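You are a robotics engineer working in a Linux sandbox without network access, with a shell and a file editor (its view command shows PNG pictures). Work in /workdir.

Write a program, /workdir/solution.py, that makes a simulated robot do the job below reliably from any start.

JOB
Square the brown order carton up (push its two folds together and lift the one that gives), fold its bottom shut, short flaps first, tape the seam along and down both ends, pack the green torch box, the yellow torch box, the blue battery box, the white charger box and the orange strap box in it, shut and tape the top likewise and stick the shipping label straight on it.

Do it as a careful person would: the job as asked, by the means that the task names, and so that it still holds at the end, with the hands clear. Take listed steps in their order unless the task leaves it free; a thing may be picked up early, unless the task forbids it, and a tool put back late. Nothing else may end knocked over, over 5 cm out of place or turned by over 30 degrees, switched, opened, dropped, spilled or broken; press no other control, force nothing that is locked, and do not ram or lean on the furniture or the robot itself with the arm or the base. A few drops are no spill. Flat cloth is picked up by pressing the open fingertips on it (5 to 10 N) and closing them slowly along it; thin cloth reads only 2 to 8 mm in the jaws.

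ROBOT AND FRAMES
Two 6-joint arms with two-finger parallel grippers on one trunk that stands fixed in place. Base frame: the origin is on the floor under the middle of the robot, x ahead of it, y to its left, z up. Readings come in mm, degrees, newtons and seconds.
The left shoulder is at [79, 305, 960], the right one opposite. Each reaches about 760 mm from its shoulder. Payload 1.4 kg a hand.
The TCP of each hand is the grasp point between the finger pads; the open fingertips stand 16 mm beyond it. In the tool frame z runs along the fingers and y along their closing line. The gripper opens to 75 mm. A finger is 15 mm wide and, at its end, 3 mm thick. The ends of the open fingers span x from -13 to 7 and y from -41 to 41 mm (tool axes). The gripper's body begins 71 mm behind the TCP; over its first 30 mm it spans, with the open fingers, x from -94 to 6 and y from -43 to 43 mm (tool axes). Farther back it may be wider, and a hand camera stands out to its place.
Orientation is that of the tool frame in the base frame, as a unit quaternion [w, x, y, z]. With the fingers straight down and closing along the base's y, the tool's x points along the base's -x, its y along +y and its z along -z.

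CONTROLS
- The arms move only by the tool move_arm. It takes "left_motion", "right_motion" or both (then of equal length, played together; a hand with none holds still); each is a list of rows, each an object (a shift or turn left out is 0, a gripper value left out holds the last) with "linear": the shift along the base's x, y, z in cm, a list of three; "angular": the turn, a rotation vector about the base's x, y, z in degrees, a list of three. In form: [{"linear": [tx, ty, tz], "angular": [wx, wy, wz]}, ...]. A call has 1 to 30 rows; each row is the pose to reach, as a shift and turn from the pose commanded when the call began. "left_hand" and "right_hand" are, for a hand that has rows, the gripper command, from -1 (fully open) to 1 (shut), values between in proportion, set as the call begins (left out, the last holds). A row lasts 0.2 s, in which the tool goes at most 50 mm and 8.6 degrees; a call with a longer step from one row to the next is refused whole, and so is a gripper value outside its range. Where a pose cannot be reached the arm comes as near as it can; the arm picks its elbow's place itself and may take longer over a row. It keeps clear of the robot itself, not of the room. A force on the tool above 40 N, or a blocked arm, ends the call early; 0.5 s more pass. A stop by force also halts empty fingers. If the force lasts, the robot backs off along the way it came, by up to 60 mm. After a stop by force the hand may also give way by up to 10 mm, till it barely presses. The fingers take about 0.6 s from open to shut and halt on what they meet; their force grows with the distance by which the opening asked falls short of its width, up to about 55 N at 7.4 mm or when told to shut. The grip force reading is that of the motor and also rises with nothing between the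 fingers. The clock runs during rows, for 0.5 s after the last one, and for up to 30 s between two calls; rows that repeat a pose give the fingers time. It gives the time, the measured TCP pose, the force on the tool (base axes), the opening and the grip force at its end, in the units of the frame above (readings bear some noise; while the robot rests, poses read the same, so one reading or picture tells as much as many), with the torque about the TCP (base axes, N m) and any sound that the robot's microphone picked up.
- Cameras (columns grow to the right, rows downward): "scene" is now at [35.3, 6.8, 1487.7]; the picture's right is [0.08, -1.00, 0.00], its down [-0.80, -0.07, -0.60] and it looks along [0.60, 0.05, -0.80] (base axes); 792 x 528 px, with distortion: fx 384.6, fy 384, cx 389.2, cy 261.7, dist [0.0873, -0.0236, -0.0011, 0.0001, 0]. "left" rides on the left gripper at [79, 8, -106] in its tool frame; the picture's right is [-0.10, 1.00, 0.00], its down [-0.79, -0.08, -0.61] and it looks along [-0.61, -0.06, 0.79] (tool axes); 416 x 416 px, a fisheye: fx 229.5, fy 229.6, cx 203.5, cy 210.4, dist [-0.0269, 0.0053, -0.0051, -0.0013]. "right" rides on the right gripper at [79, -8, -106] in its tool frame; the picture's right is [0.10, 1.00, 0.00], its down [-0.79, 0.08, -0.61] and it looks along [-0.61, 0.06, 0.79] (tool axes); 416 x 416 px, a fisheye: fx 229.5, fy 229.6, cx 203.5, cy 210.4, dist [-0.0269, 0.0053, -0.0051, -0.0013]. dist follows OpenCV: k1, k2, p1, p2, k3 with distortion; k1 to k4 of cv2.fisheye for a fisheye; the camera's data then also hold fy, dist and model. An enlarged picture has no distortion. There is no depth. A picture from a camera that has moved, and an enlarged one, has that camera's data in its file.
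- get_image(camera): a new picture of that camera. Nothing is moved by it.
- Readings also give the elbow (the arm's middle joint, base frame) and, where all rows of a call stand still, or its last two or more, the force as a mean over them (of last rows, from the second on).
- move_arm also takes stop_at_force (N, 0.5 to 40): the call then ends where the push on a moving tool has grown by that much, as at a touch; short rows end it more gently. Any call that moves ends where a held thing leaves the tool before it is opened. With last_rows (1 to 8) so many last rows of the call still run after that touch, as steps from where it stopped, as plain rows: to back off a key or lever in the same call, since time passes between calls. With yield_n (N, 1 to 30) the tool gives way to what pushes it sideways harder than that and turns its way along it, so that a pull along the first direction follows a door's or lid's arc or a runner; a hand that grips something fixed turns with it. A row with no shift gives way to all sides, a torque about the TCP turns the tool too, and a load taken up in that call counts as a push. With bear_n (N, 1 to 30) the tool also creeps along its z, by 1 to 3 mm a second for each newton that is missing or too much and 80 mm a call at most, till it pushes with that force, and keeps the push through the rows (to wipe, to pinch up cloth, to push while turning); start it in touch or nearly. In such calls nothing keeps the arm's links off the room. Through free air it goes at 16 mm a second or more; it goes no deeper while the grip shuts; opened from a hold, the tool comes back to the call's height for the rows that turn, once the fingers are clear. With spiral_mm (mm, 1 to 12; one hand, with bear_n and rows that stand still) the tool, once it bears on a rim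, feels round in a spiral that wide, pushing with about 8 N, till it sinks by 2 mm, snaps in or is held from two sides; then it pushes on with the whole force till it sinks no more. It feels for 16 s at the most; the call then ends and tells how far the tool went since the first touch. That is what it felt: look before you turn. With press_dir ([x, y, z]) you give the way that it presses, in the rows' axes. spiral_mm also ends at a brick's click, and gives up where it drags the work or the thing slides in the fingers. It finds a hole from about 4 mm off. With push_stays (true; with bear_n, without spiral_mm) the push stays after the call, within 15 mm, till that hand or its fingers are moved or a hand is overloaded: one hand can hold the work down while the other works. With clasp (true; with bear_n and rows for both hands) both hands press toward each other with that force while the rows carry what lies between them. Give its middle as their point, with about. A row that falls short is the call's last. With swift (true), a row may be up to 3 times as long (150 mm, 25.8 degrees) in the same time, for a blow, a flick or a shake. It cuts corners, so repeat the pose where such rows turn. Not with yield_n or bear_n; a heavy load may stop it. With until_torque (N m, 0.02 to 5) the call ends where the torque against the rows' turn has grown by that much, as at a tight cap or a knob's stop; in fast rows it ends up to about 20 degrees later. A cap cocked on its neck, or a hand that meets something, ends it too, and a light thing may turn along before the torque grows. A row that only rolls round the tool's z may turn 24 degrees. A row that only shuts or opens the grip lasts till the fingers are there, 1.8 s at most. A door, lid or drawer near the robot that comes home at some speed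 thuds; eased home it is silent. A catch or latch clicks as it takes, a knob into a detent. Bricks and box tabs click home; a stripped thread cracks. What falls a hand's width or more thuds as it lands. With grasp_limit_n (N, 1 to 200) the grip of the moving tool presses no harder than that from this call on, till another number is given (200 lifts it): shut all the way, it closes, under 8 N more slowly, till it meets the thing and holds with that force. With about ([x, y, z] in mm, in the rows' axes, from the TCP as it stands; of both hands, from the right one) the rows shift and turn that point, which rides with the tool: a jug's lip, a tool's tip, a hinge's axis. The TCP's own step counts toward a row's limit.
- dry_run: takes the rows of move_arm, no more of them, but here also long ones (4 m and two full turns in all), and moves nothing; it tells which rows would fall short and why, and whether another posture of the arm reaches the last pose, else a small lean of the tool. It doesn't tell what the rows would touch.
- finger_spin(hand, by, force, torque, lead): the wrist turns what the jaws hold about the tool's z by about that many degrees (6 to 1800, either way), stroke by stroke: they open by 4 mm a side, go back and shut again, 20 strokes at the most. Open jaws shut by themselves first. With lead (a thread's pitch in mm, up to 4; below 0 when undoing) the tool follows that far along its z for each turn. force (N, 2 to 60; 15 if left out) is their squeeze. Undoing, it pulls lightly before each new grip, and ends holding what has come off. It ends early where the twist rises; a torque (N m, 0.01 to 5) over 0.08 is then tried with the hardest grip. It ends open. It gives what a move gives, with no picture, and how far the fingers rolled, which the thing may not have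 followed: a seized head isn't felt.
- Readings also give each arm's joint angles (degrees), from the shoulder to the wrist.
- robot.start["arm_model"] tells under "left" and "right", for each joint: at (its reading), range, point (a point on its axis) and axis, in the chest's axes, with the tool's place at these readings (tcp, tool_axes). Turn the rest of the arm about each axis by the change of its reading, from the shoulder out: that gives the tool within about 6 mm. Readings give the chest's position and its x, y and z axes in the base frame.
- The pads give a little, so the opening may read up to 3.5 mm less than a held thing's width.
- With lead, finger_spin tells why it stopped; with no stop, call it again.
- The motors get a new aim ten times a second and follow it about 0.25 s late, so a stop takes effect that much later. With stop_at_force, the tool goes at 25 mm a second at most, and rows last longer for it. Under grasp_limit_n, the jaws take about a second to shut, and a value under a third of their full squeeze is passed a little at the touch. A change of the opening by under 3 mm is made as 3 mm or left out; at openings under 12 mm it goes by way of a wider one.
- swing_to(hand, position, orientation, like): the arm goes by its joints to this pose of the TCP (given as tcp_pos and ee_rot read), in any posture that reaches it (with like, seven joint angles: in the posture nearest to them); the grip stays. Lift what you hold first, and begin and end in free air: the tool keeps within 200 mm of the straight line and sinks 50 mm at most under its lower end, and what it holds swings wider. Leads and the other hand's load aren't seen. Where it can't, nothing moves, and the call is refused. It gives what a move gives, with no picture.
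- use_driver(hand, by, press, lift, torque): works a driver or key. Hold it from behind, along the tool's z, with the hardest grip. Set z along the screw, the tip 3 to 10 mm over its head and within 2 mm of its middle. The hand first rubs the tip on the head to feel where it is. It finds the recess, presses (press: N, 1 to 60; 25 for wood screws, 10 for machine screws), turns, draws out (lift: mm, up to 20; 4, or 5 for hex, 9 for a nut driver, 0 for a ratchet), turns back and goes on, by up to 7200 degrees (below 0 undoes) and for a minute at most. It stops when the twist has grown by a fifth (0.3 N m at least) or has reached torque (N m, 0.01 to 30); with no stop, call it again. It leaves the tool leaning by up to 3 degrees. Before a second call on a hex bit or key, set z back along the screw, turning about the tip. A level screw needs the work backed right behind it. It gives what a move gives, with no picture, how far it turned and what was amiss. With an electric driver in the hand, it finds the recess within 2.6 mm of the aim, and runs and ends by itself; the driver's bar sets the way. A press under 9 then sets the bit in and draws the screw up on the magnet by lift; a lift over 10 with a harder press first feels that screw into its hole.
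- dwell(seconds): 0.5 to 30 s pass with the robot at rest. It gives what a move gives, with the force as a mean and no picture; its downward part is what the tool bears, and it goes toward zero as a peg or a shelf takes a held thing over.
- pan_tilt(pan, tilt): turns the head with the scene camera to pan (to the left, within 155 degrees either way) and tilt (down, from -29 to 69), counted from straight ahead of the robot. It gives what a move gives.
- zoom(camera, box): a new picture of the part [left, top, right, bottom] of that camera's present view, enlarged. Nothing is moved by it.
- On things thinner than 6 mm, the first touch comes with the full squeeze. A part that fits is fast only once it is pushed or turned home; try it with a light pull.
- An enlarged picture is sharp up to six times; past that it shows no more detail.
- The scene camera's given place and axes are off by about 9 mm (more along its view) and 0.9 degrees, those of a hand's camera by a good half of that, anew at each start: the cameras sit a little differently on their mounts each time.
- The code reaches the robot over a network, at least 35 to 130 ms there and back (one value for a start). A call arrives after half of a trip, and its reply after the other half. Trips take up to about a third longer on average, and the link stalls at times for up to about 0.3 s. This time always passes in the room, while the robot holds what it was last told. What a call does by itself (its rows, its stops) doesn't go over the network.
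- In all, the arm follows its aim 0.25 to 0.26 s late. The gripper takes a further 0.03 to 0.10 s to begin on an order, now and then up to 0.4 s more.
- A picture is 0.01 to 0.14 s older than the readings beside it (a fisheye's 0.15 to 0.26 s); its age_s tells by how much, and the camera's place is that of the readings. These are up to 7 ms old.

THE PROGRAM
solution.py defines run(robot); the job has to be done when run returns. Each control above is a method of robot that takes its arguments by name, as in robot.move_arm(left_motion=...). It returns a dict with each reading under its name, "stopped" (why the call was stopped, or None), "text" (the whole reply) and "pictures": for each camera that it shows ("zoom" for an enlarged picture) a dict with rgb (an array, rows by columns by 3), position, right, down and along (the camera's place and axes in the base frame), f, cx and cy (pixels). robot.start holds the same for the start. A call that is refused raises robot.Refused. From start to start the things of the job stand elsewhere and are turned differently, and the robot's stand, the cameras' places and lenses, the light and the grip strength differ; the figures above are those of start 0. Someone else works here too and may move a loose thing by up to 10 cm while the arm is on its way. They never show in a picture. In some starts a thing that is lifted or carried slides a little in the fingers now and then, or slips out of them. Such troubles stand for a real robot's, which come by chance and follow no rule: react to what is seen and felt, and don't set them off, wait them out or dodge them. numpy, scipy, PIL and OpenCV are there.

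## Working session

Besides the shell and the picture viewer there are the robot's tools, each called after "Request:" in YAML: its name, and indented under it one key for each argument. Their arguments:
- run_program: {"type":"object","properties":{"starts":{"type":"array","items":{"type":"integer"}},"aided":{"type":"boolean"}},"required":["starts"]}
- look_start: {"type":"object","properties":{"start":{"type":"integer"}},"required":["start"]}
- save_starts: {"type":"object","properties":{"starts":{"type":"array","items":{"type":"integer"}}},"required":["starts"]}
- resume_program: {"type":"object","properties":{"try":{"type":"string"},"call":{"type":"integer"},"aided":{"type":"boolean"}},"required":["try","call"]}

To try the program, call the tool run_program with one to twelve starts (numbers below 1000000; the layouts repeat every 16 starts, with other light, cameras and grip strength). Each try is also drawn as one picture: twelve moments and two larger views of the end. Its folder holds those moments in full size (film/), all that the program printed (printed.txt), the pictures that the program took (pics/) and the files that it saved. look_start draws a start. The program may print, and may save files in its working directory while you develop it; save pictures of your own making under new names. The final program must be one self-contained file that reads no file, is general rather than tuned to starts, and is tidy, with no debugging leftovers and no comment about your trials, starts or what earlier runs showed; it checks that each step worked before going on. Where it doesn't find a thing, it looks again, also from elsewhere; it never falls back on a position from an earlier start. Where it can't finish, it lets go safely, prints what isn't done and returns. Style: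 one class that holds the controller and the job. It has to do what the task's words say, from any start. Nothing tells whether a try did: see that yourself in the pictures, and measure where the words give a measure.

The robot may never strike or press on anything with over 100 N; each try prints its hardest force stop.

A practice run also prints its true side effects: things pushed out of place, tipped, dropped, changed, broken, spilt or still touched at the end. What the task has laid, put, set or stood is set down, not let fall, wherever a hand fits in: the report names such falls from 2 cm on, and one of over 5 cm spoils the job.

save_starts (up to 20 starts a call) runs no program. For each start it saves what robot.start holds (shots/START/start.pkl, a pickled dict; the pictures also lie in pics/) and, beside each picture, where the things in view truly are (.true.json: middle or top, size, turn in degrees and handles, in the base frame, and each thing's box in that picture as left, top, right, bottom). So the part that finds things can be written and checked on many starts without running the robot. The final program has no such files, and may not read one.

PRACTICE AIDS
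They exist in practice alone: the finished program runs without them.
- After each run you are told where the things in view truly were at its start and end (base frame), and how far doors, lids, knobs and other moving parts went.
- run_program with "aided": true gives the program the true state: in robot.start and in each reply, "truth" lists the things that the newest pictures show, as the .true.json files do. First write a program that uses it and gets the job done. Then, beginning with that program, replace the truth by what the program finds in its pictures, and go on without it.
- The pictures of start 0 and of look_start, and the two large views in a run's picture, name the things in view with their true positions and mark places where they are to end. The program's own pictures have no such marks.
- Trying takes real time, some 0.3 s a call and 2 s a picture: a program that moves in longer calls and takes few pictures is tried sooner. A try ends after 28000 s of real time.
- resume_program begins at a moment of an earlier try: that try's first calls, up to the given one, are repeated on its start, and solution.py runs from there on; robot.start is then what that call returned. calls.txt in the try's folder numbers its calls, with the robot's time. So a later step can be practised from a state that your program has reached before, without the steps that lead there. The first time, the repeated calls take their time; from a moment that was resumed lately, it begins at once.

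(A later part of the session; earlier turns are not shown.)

```bash
cd /workdir; wc -l src/*.py; cat src/a_base.py
```

```text
   587 src/a_base.py
   217 src/b_motion.py
   247 src/c_sight.py
   172 src/d_carton.py
   115 src/d_flaps.py
   229 src/e_tape.py
   194 src/f_pack.py
    95 src/g_label.py
    55 src/z_end.py
  1911 total
"""Sets up, packs, tapes and labels an order carton with two arms.

Lengths are in mm, angles in degrees and forces in N. Poses are 4 x 4 matrices in the base frame.
A solid is a (pose, half sizes) pair; beads are rows of (x, y, z, radius).
"""
import itertools

import cv2
import numpy as np
from scipy.optimize import least_squares, minimize
from scipy.spatial.transform import Rotation

X, Y, Z = np.eye(3)
TABLE = 740.0
BOARD_TOP = TABLE + 8.0

# The arms
HANDS = ('left', 'right')
SIDE = {'left': 1.0, 'right': -1.0}
OTHER = {'left': 'right', 'right': 'left'}
LEFT_SHOULDER = np.array([60.0, 300.0, 960.0])
JOINT_LOW = np.array([-148.0, -88.0, 2.0, -88.0, 2.0, -118.0])
JOINT_HIGH = np.array([173.0, 118.0, 175.0, 88.0, 178.0, 118.0])
JOINT_STIFFNESS = np.array([80.0, 80.0, 80.0, 10.0, 10.0, 10.0])  # N m per radian
PARKED = np.array([-75.0, 0.0, 88.0, 80.0, 90.0, -20.0])
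ALOFT = np.array([-25.0, -10.0, 55.0, 60.0, 90.0, 0.0])
WRIST_TO_TCP = np.array([44.0, 0.0, 166.3])
FULL_OPENING = 75.0

# The carton, between its creases
LENGTH, WIDTH, DEPTH, FLAP, CARD = 250.0, 180.0, 96.5, 90.0, 3.5
OPEN, SHUT = (0.0,) * 4, (90.0,) * 4  # angles of the near, far, left and right flap
SPLAYED, HALF_SHUT = (-6.0, -6.0, 0.0, 0.0), (55.0, 55.0, 85.0, 85.0)

GOODS = {'green': (172.0, 56.0, 56.0), 'yellow': (172.0, 56.0, 56.0), 'blue': (72.0, 40.0, 22.0),
         'white': (70.0, 40.0, 34.0), 'orange': (66.0, 36.0, 24.0)}
TORCHES, SMALL_GOODS = ('green', 'yellow'), ('blue', 'white', 'orange')
BOX_SQUEEZE = 14.0  # a full squeeze would crush a box

# The label, and its profiles from the pinched end on: distance from its middle and height
LABEL_SIZE = (114.0, 76.0)
LABEL_HEIGHT = BOARD_TOP + 75.0
PINCH_DEPTH = 14.0
FLAT = ((-57, 0), (57, 0))
LANDED = ((-57, 9), (-35, 3), (-5, 0), (57, 0))
LANDING = ((-56, 29), (-22, 15), (18, 4), (55, 0))
HANGING = ((-55, 67), (-22, 49), (8, 24), (32, -2))

# The tape gun, in a frame at its middle with x toward the roller and z up as it lies
GUN_HEIGHT = BOARD_TOP + 29.0
GUN_WEIGHT = 4.5
GUN_CENTROID = np.array([12.0, 0.0, 0.0])
ROLLER = np.array([141.5, -50.5, 0.0])
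AT_WALL = LENGTH / 2 + CARD + 12.0  # how far the roller's axis is from the carton's middle on an end wall
TAIL = 64.0  # how far the roller goes down an end wall
HIGH_SLANT, LOW_SLANT = 14.0, 7.0  # grips for the carton standing on its flaps, and on its bottom

OUTLINE_GAIN = 8.0  # a drawn outline is a little fat: as if the flat carton were this much nearer

# Ranges of hue, saturation and brightness relative to the table top
COLOURS = {
    'brown': ((-9, 20), (0.29, 1.8), (-3, 3)),
    'red': ((-40, -8), (0.6, 9), (-3, 3)),
    'green': ((85, 150), (0.3, 9), (-3, 3)),
    'yellow': ((16, 45), (0.55, 9), (-3, 3)),
    'orange': ((-6, 16), (0.65, 9), (-3, 3)),
    'tape': ((-4, 20), (0.85, 9), (-3, 3)),
    'blue': ((165, 215), (0.24, 0.6), (-0.7, 3)),
    'deep blue': ((165, 215), (0.5, 9), (-3, 3)),
    'white': ((-999, 999), (-1, 0.27), (0.15, 3)),
    'dark': ((-999, 999), (-1, 0.4), (-9, -0.55)),
    'slate': ((140, 220), (0.06, 0.24), (-0.95, -0.05)),
}


# ---------------------------------------------------------------- geometry

def vec(*values):
    return np.array(values, float)


def unit(v):
    return np.asarray(v, float) / np.linalg.norm(v)


def rot(axis, degrees):
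    """Rotation about an axis; an array of angles gives a stack of matrices."""
    skew = np.cross(np.eye(3), unit(axis))
    angle = np.radians(np.asarray(degrees, float))[..., None, None]
    return np.eye(3) + np.sin(angle) * skew + (1 - np.cos(angle)) * (skew @ skew)


def to_rotvec(R):
    return np.degrees(Rotation.from_matrix(R).as_rotvec())


def from_rotvec(v):
    return Rotation.from_rotvec(np.radians(v)).as_matrix()


def frame(z, x):
    """Rotation with the given z axis whose x axis is nearest to x."""
    z = unit(z)
    x = unit(x - z * np.dot(x, z))
    return np.column_stack([x, np.cross(z, x), z])


def pose(p=(0, 0, 0), R=np.eye(3)):
    p = np.asarray(p, float)
    T = np.zeros(np.broadcast_shapes(p.shape[:-1], R.shape[:-2]) + (4, 4))
    T[..., :3, :3], T[..., :3, 3], T[..., 3, 3] = R, p, 1
    return T


def level(x, y, yaw, z=TABLE):
    return pose((x, y, z), rot(Z, yaw))


def heading(T):
    return np.degrees(np.arctan2(T[1, 0], T[0, 0]))


def wrap(angle, period=360):
    return (angle + period / 2) % period - period / 2


def inverse(T):
    return pose(-T[:3, :3].T @ T[:3, 3], T[:3, :3].T)


def apply(T, points):
    return np.asarray(points, float) @ T[:3, :3].T + T[:3, 3]


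def shifted(T, shift):
    return pose(T[..., :3, 3] + shift, T[..., :3, :3])


def blend(A, B, share):
    turn = from_rotvec(share * to_rotvec(B[:3, :3] @ A[:3, :3].T))
    return pose(A[:3, 3] + share * (B[:3, 3] - A[:3, 3]), turn @ A[:3, :3])


def rows_between(A, B, step, turn):
    """How many rows of the given length it takes from one pose to another."""
    return max(np.linalg.norm(A[:3, 3] - B[:3, 3]) / step, np.linalg.norm(to_rotvec(B[:3, :3] @ A[:3, :3].T)) / turn)


def solid(T, centre, size):
    return T @ pose(centre), np.asarray(size, float) / 2


def corners(solids):
    signs = np.array(list(itertools.product((-1, 1), repeat=3)))
    return [apply(T, signs * half) for T, half in solids]


def strung(*capsules):
    """Beads along capsules, each given as (one end, other end, radius)."""
    rows = []
    for a, b, radius in capsules:
        count = int(np.ceil(np.linalg.norm(np.subtract(b, a)) / max(radius, 12))) + 1
        rows.append(np.linspace((*a, radius), (*b, radius), count))
    return np.vstack(rows)


def placed(T, beads):
    centres = beads[:, :3] @ np.swapaxes(T[..., :3, :3], -1, -2) + T[..., None, :3, 3]
    return np.concatenate([centres, np.broadcast_to(beads[:, 3:], centres.shape[:-1] + (1,))], -1)


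def gap_to_solids(beads, solids, floor=TABLE):
    """Least distance from each set of beads to the table and the solids."""
    gaps = beads[..., 2] - floor
    for T, half in solids:
        beyond = np.abs((beads[..., :3] - T[:3, 3]) @ T[:3, :3]) - half
        outside = np.maximum(beyond, 0)
        gaps = np.minimum(gaps, np.sqrt(np.einsum('...i,...i', outside, outside)) + np.minimum(beyond.max(-1), 0))
    return (gaps - beads[..., 3]).min(-1)


def gap_to_beads(beads, others):
    a, b = beads[..., :3], others[:, :3]
    squares = (a * a).sum(-1)[..., None] + (b * b).sum(-1) - 2 * a @ b.T
    return ((np.sqrt(np.maximum(squares, 0)) - others[:, 3]).min(-1) - beads[..., 3]).min(-1)


# ---------------------------------------------------------------- the arms

DOWN = frame(-Z, -X)
LINK_BEADS = (strung(((0, 0, 0), (0, 0, 264), 38)),
              strung(((0, -16, 0), (-60, -16, 0), 42), ((0, 16, 0), (-60, 16, 0), 42), ((-60, -14, 50), (-60, 14, 50), 40),
                     ((-60, 0, 70), (-60, 0, 245), 38), ((-60, -15, 245), (-60, 15, 245), 36)),
              strung(((0, 0, 0), (0, 0, 74), 30), ((-65, 0, 74), (0, 0, 74), 30)))
UPPER_BEADS = len(LINK_BEADS[0]) + 8  # upper arm and elbow: these stay clear of the bench
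TRUNK = solid(pose(), (-110, 0, 900), (280, 400, 1400))


def links(hand, q):
    """Frames of the upper arm, forearm, wrist link and tool for joint angles (or a stack of them)."""
    sign = -SIDE[hand]
    q = np.moveaxis(np.asarray(q, float), -1, 0)
    upper = pose((60, -300 * sign, 960), rot(Z, sign * q[0])) @ pose((20, 0, 0), rot(Y, q[1]))
    fore = upper @ pose((0, 0, 264), rot(Y, q[2]))
    wrist = fore @ pose((-60, 0, 245), rot(Y, q[3]))
    tool = wrist @ pose((0, 0, 74), rot(X, sign * (q[4] - 90)) @ rot(Z, sign * q[5])) @ pose(WRIST_TO_TCP)
    return upper, fore, wrist, tool


def forward(hand, q):
    return links(hand, q)[3]


def solve(hand, T):
    """Joint angles for a tool pose (or a stack), and their margin from the limits: negative where out of reach."""
    sign = -SIDE[hand]
    T = np.asarray(T)
    R = T[..., :3, :3]
    wrist = T[..., :3, 3] - R @ WRIST_TO_TCP - (60, -300 * sign, 960)
    yaw = np.arctan2(wrist[..., 1], wrist[..., 0])
    M = rot(Z, -np.degrees(yaw)) @ R
    lean = -np.arcsin(np.clip(M[..., 1, 2], -1, 1))
    pitch = (np.arctan2(M[..., 0, 2], M[..., 2, 2]) + 1.2) % (2 * np.pi) - 1.2
    roll = np.arctan2(M[..., 1, 0], M[..., 1, 1])
    radius = np.hypot(wrist[..., 0], wrist[..., 1])
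    out, up = radius - 20 - 74 * np.sin(pitch), wrist[..., 2] - 74 * np.cos(pitch)
    upper, fore, span = 264.0, np.hypot(60, 245), np.hypot(out, up)
    bend = np.arccos(np.clip((span ** 2 - upper ** 2 - fore ** 2) / (2 * upper * fore), -1, 1))
    shoulder = np.arctan2(out, up) - np.arctan2(fore * np.sin(bend), upper + fore * np.cos(bend))
    elbow = bend + np.arctan2(60, 245)
    q = np.degrees(np.stack([sign * yaw, shoulder, elbow, pitch - shoulder - elbow, np.pi / 2 + sign * lean, sign * roll], -1))
    margin = np.minimum(q - JOINT_LOW, JOINT_HIGH - q).min(-1)
    return q, np.minimum(np.minimum(margin, 0.7 * (upper + fore - span)), 0.5 * (radius - 30))


def jacobian(hand, q, point):
    """Joint torques (N m) per newton pushed at a point."""
    upper, fore, wrist, tool = links(hand, q)
    sign, hub = -SIDE[hand], apply(wrist, (0, 0, 74))
    axes = [sign * Z, upper[:3, 1], upper[:3, 1], upper[:3, 1], sign * wrist[:3, 0], sign * tool[:3, 2]]
    pivots = [vec(60, -300 * sign, 960), upper[:3, 3], fore[:3, 3], wrist[:3, 3], hub, hub]
    return np.cross(axes, point - np.array(pivots)) / 1000


def loaded(hand, T, *pushes):
    """The pose to command so that the soft arm rests at T while it exerts each (force, point)."""
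    q, margin = solve(hand, T)
    if margin < -5:
        return T
    torques = sum(jacobian(hand, q, point) @ force for force, point in pushes)
    return forward(hand, q + np.degrees(torques / JOINT_STIFFNESS))


def within_reach(hand, T, axis):
    """The pose, turned about an axis through the TCP by as little as brings it within reach."""
    poses = pose(T[:3, 3], rot(axis, np.arange(0, 40, 2)) @ T[:3, :3])
    return poses[np.minimum(solve(hand, poses)[1], 6).argmax()]


def hand_beads(hand, opening):
    camera = (85, 8 * SIDE[hand], -118)
    parts = [((-44, 0, -170), (-44, 0, -95), 31), ((-20, -20, -80), (-20, 20, -80), 27), ((-68, -20, -80), (-68, 20, -80), 27),
             ((-90, 0, -112), (-90, 0, -112), 22), (camera, camera, 24), ((15, 0, -118), (55, 0, -118), 14)]
    for side in (1, -1):
        for back, z, out, radius in ((-72, -55, 10, 15), (-38, -33, 6, 12), (-20, -12, 3, 8), (0, 9, 1, 6)):
            y = side * (opening / 2 + out)
            parts.append(((back, y, z), (7 - radius, y, z), radius))
    return strung(*parts)


def at_tip(tip, R, x=-3.0, y=0.0):
    """Tool pose that has the given point of its fingertips at tip."""
    return pose(tip - R @ vec(x, y, 16), R)


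# ---------------------------------------------------------------- the things

def carton_solids(body, shear, upper, lower):
    """Walls and flaps. body is at the middle of the walls, with z along the tube and y along its length."""
    across, along = WIDTH / 2 * np.sin(np.radians(shear)), WIDTH / 2 * np.cos(np.radians(shear))
    walls = ((level(-across, along, 180, 0), LENGTH, DEPTH), (level(across, -along, 0, 0), LENGTH, DEPTH),
             (level(0, LENGTH / 2, shear, 0), WIDTH, DEPTH - 8), (level(0, -LENGTH / 2, shear + 180, 0), WIDTH, DEPTH - 8))
    solids = []
    for (wall, span, depth), up, down in zip(walls, upper, lower):
        wall = body @ wall @ pose((CARD / 2, 0, 0))
        solids.append(solid(wall, (0, 0, 0), (CARD, span + CARD, depth)))
        for end, angle in ((1, up), (-1, down)):
            hinge = wall @ pose((0, 0, end * depth / 2), rot(Y, -end * angle))
            solids.append(solid(hinge, (0, 0, end * FLAP / 2), (CARD, span - 3, FLAP)))
    return solids


def on_flap(angle, reach, off=5.0):
    """How far inward and upward of its crease a point lies that is just off a flap's outer face."""
    sin, cos = np.sin(np.radians(angle)), np.cos(np.radians(angle))
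    return reach * sin - off * cos, reach * cos + off * sin


def into_flap(angle, inward):
    return inward * np.cos(np.radians(angle)) - Z * np.sin(np.radians(angle))


def over_end(hand, tip, pitch, slew, roll=0.0, across=0.0):
    """A hand that points in over its end of the carton; tip lies `across` from its jaws' middle, toward the far side."""
    side = SIDE[hand]
    return at_tip(tip, rot(Z, side * slew) @ rot(X, side * pitch) @ rot(Y, roll) @ frame(-side * Y, -Z), 5, side * across)


def gun_on_seam(y, z, lean, slew, tilt):
    """The gun with its roller at (y, z), leaning ahead along the seam."""
    R = rot(Z, slew) @ rot(Y, tilt) @ rot(X, -lean) @ frame(-X, -Z)
    return pose(vec(0, y, z) - R @ ROLLER, R)


def handle_grip(slant=None):
    """The tool's pose in the gun's frame: the plain grip, or the reversed one for taping with the fingers at a slant."""
    return pose((-52, -17, -6), rot(Y, -15) @ DOWN if slant is None else rot(Y, slant) @ frame(-Z, X))


def gun_solids(G):
    return [solid(G, (35, 8.5, 0), (108, 62, 58)), solid(G, (35, 8.5, 0), (62, 108, 58)),
            solid(G, (-87, -17, 0), (134, 26, 30)), solid(G, (115, -38, 0), (80, 50, 56))]


def disc(x, y, radius, *heights):
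    angles = np.radians(np.arange(0, 360, 15))
    return np.array([(x + radius * np.cos(angle), y + radius * np.sin(angle), z) for z in heights for angle in angles])


def gun_red_parts(G):
    return [apply(G, disc(35, 8.5, 36, 27))] + corners([solid(G, (-87, -17, 0), (130, 21, 26))])


def gun_layers(G, from_behind):
    """What is red or tape on the gun; that with its side plate, which mirrors the tape; what is red; and the bare roller."""
    roll, red = apply(G, disc(35, 8.5, 53, -23, 26)), gun_red_parts(G)
    strip = apply(G, np.vstack([disc(*ROLLER[:2], 12, -23), disc(*ROLLER[:2], 12, 24)[9:20], [(72, 46, -23), (72, 46, 24)]]))
    plate = apply(G, [(141, -52, -27), (-25, -29, -27), (-25, 20, -27), (70, 20, -27)])
    if from_behind:
        return [[roll, *red], [roll, plate, *red], red, [apply(G, disc(*ROLLER[:2], 10, -24, 25))]]
    return [[roll, strip, *red], [roll, strip, plate, *red], red, [apply(G, disc(*ROLLER[:2], 11, 25))]]


GUN_BEADS = strung(((-140, -17, 0), (-20, -17, 0), 17), ((35, 8.5, 0), (35, 8.5, 0), 56), ((70, -30, 0), (118, -40, 0), 30),
                   ((141.5, -50.5, -15), (141.5, -50.5, 15), 13))


def box_grip(size, offset=0.0, lean=0.0, tilt=0.0):
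    """The tool's pose in the frame of a box that it holds by its sides, offset from the box's middle."""
    length, _, height = size
    top = pose((-offset, 0, height / 2), rot(X, tilt))
    return top @ at_tip(-Z * (28 if length > 100 else 11), rot(Y, lean) @ frame(-Z, X))


def box_beads(size):
    length, width, height = size
    radius = 0.6 * height
    x, y = length / 2 - 0.7 * radius, max(0, width / 2 - 0.8 * radius)
    return strung(((-x, -y, 0), (x, -y, 0), radius), ((-x, y, 0), (x, y, 0), radius))


def box_layers(T, size, eye):
    """A printed box as seen from eye: the coloured part of its top, its dark bands, the coloured parts of its sides."""
    length, width, height = size
    eye = apply(inverse(T), eye)
    x, y, _ = np.sign(eye) * size / 2
    bands, sides = [solid(T, (0, -0.375 * width, height / 2), (length, width / 4, 0))], []
    if abs(eye[0]) > length / 2:
        sides.append(solid(T, (x, 0, 0), (0, width, height)))
    if abs(eye[1]) > width / 2:
        sides.append(solid(T, (0, y, height / 8), (length, 0, 0.75 * height)))
        bands.append(solid(T, (0, y, -0.375 * height), (length, 0, height / 4)))
    return [corners([solid(T, (0, width / 8, height / 2), (length, 0.75 * width, 0))]), corners(bands), corners(sides)]


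def label_parts(L, profile):
    edges = [apply(L, [(x, side * LABEL_SIZE[1] / 2, z) for side in (1, -1)]) for x, z in profile]
    return [np.vstack(pair) for pair in zip(edges, edges[1:])]


def sign_solid(foot):
    """The instruction card, which leans back from its foot."""
    return solid(foot @ pose(R=rot(Y, 35)), (0, 0, 150), (2, 424, 300))


# ---------------------------------------------------------------- pictures

def project(view, points):
    d = np.asarray(points, float) - view['position']
    x, y, z = d @ view['right'], d @ view['down'], d @ view['along']
    k = view.get('dist')
    if view.get('model') == 'fisheye':
        r = np.hypot(x, y) + 1e-9
        t = np.arctan2(r, z)
        scale = t * np.polyval([*k[::-1], 1], t * t) / r
        x, y = x * scale, y * scale
    else:
        x, y = x / np.maximum(z, 1), y / np.maximum(z, 1)
        if k is not None:
            r2 = np.minimum(x * x + y * y, 2.5)
            scale = 1 + r2 * (k[0] + r2 * (k[1] + r2 * k[4]))
            x, y = x * scale + 2 * k[2] * x * y + k[3] * (r2 + 2 * x * x), y * scale + k[2] * (r2 + 2 * y * y) + 2 * k[3] * x * y
    return np.stack([view['cx'] + view['f'] * x, view['cy'] + view.get('fy', view['f']) * y], -1)


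def on_plane(view, pixels, height):
    """Where the rays through pixels meet a level plane."""
    axes = np.array([view['right'], view['down'], view['along']])
    focus = vec(view['f'], view.get('fy', view['f']))
    slopes = (np.asarray(pixels, float) - (view['cx'], view['cy'])) / focus
    for _ in range(12):
        rays = np.concatenate([slopes, np.ones(slopes.shape[:-1] + (1,))], -1) @ axes
        slopes = slopes + (pixels - project(view, view['position'] + 100 * rays)) / focus
    return view['position'] + rays * ((height - view['position'][2]) / rays[..., 2])[..., None]


def remounted(view, error):
    """A view corrected by its camera's mounting error: a shift and a rotation vector in its own axes."""
    axes = np.column_stack([view['right'], view['down'], view['along']])
    right, down, along = (axes @ from_rotvec(error[3:])).T
    return dict(view, position=view['position'] + axes @ error[:3], right=right, down=down, along=along)


def halved(view):
    small = cv2.resize(view['rgb'], None, fx=0.5, fy=0.5, interpolation=cv2.INTER_AREA)
    return dict(view, rgb=small, f=view['f'] / 2, cx=view['cx'] / 2 - 0.25, cy=view['cy'] / 2 - 0.25)


def table_grid(step):
    xs, ys = np.meshgrid(np.arange(1000, 200, -step), np.arange(750, -650, -step), indexing='ij')
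    return np.stack([xs, ys, np.full(xs.shape, TABLE + 6)], -1)


def sampled(view, image, points):
    """An image's values at points in the room, and which of the points are in view."""
    pixels = project(view, points).astype(np.float32)
    rays = points - view['position']
    seen = (rays @ view['along'] > 0.5 * np.linalg.norm(rays, axis=-1)) & (pixels > 12).all(-1)
    seen &= (pixels < np.array(image.shape[1::-1]) - 12).all(-1)
    return cv2.remap(image, pixels[..., 0], pixels[..., 1], cv2.INTER_CUBIC, borderMode=cv2.BORDER_REPLICATE), seen


def mounting_error(views):
    """The head camera's mounting error that makes its views of the table agree with one another."""
    step, error = 1.5, np.zeros(6)
    grid, spread = table_grid(step), vec(6, 6, 9, 0.6, 0.6, 0.6)
    tracking = dict(winSize=(19, 19), maxLevel=2)

    def flattened(view):
        image, seen = sampled(view, cv2.cvtColor(view['rgb'], cv2.COLOR_RGB2GRAY).astype(np.float32), grid)
        image = np.log(cv2.GaussianBlur(image, (0, 0), 1.2).clip(0) + 10)
        image = np.clip(128 + 250 * (image - cv2.GaussianBlur(image, (0, 0), 10)), 0, 255).astype(np.uint8)
        return image, cv2.erode(seen.astype(np.uint8), np.ones((21, 21)))

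    def residuals(error, matches):
        gaps = [on_plane(remounted(views[i], error), a, TABLE + 6) - on_plane(remounted(views[j], error), b, TABLE + 6)
                for i, j, a, b in matches]
        return np.concatenate([0.5 * error / spread] + [gap[:, :2].ravel() for gap in gaps])

    for _ in range(2):
        now = [remounted(view, error) for view in views]
        flats, matches = [flattened(view) for view in now], []
        for i, j in itertools.combinations(range(len(views)), 2):
            here = cv2.goodFeaturesToTrack(flats[i][0], 400, 0.02, 8, mask=flats[i][1] & flats[j][1])
            if here is None:
                continue
            there, found, _ = cv2.calcOpticalFlowPyrLK(flats[i][0], flats[j][0], here, None, **tracking)
            back, found_back, _ = cv2.calcOpticalFlowPyrLK(flats[j][0], flats[i][0], there, None, **tracking)
            good = (found & found_back)[:, 0].astype(bool) & (np.linalg.norm(back - here, axis=-1)[:, 0] < 0.4)
            a, b = (grid[0, 0] - step * np.pad(cells[good, 0, ::-1], ((0, 0), (0, 1))) for cells in (here, there))
            matches.append((i, j, project(now[i], a), project(now[j], b)))
        for scale in (2, 0.5):
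            error = least_squares(residuals, error, loss='cauchy', f_scale=scale, x_scale=spread, args=(matches,)).x
    return error


def chroma(view):
    """Per pixel: red against blue, green against both, and brightness, all logarithmic."""
    red, green, blue = np.moveaxis(np.log(view['rgb'].astype(np.float32) + 4), -1, 0)
    return cv2.GaussianBlur(np.dstack([red - blue, green - (red + blue) / 2, (red + green + blue) / 3]), (0, 0), 0.6)


def table_tint(view):
    """The commonest greyish chroma on the table plane."""
    values, seen = sampled(view, cv2.blur(chroma(view), (3, 3)), table_grid(8.0)[:-15])
    values = values[seen & (np.abs(values[..., 0]) < 0.35) & (np.abs(values[..., 1]) < 0.12) & (values[..., 2] > 4.3)]
    trials = np.arange(-0.35, 0.35, 0.005)
    near = np.abs(values[:, :1] - trials) < 0.025
    return np.median(values[near[:, near.sum(0).argmax()], :2], 0)


def table_light(values, tint, unhidden):
    """The brightness that the bare table top has near each pixel."""
    bare = (np.linalg.norm(values[..., :2] - tint, axis=-1) < 0.055) & (values[..., 2] > 4.2)
    bare = cv2.erode(bare * unhidden, np.ones((3, 3)))
    usual = np.median(values[bare > 0, 2])
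    total, weight = (cv2.GaussianBlur(image, (0, 0), 35) for image in ((values[..., 2] - usual) * bare, bare))
    return usual + total / (weight + 0.003)


def tones(values, tint, light):
    """Hue, saturation and brightness of each pixel, relative to the table top's tint and light."""
    warm, green = np.moveaxis(values[..., :2] - tint, -1, 0)
    return (np.degrees(np.arctan2(green, warm)) + 90) % 360 - 90, np.hypot(warm, green), values[..., 2] - light


def likeness(view, colour):
    """Per pixel: 1 where it has the colour, -1 where it has another, 0 where that can't be told."""
    _, saturation, light = view['tones']
    score = np.ones_like(light)
    for values, (low, high), soft in zip(view['tones'], COLOURS[colour], (3, min(0.12, abs(COLOURS[colour][1][0]) / 2), 0.1)):
        score = np.minimum(score, np.minimum(values - low, high - values) / soft)
    score = score.clip(-1, 1)
    if colour == 'slate':
        score[(score < 0) & ((saturation > 0.1) | (light < -0.7) | (light > 0.25))] = 0
    elif colour not in ('brown', 'red'):
        score = cv2.morphologyEx(score, cv2.MORPH_CLOSE, np.ones((view['print'],) * 2))
    return score * view['unhidden']


def coloured(colour):
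    return lambda view: [likeness(view, colour)]


def in_large_patch(view, mask, area):
    """Per pixel: whether it belongs to a patch of the mask that covers more than an area on the table."""
    _, labels, stats, middles = cv2.connectedComponentsWithStats(mask.astype(np.uint8))
    depths = (on_plane(view, middles, TABLE) - view['position']) @ view['along']
    return mask & (stats[:, cv2.CC_STAT_AREA] * (depths / view['f']) ** 2 > area)[labels]


def box_scores(view, colour):
    """Scores for the layers of box_layers."""
    score, dark, pale = likeness(view, colour), likeness(view, 'dark'), likeness(view, 'white').clip(0)
    if colour == 'blue':
        score[in_large_patch(view, np.maximum(score, likeness(view, 'deep blue')) > 0, 6000)] = -1
    shaded = -0.3 * dark - 0.4 * pale if colour == 'white' else 0.7 * score.clip(0)
    return [np.maximum(score, 0.5 * (dark.clip(0) + pale - 1.2 * view['unhidden'])), 0.5 * (dark.clip(0) - score.clip(0)), shaded]


def outline(view, parts):
    """The picture's area that convex parts, each given by its points, cover together."""
    cover = np.zeros(view['rgb'].shape[:2], np.uint8)
    for points in parts:
        hull = cv2.convexHull(np.round(16 * project(view, points).clip(-2000, 3000)).astype(np.int32))
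        cv2.fillConvexPoly(cover, hull, 255, cv2.LINE_AA, 4)
    return cover


def agreement(view, scores, layers):
    """How well a model fits: 1 if its colour fills its first layer and nothing around it, 0 or less if it doesn't."""
    insides = [outline(view, parts) > 127 for parts in layers]
    whole = np.any(insides, 0).astype(np.uint8)
    ring = cv2.dilate(whole, np.ones((11, 11))) > cv2.dilate(whole, np.ones((5, 5)))
    values = scores[0][insides[0]]
    return 1.15 * values.sum() / (np.abs(values).sum() + 0.15 * len(values) + 1) - 2 * scores[0][ring].clip(0).sum() / (ring.sum() + 1)


def covered(view, scores, layers):
    return sum(outline(view, parts).ravel() @ score.ravel() for parts, score in zip(layers, scores)) / 255


def in_sight(view, layers):
    """The share of a model's first layer that nothing of the robot hides."""
    cover = outline(view, layers[0])
    return (cover * view['unhidden']).sum() / (cover.sum() + 1)


def fitted(view, scores, model, guess, steps, rounds=2):
    """The parameters near guess at which the layers of model(*parameters) cover the best-scoring pixels."""
    steps, move = np.asarray(steps, float), np.zeros(len(steps))
    for size in (1.0, -0.4)[:rounds]:
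        simplex = move + size * np.vstack([np.zeros(len(steps)), np.eye(len(steps))])
        move = minimize(lambda move: 0.5 * move @ move - covered(view, scores, model(*(guess + move * steps))), move,
                        method='Nelder-Mead', options=dict(initial_simplex=simplex, xatol=0.03, fatol=1e9, maxfev=500)).x
    return guess + move * steps


def patches(view, score, height, size):
    """Middles of the largest patches of a colour over the table, joined across gaps of a given size."""
    joined = cv2.morphologyEx((score > 0.3).astype(np.uint8), cv2.MORPH_CLOSE, np.ones((size, size)))
    _, _, stats, middles = cv2.connectedComponentsWithStats(joined)
    order = 1 + np.argsort(-stats[1:, cv2.CC_STAT_AREA])
    points = on_plane(view, middles[order[stats[order, cv2.CC_STAT_AREA] > 25]], height)
    return points[(points[:, 0] > 120) & (points[:, 0] < 1000) & (np.abs(points[:, 1]) < 800)][:10]
```

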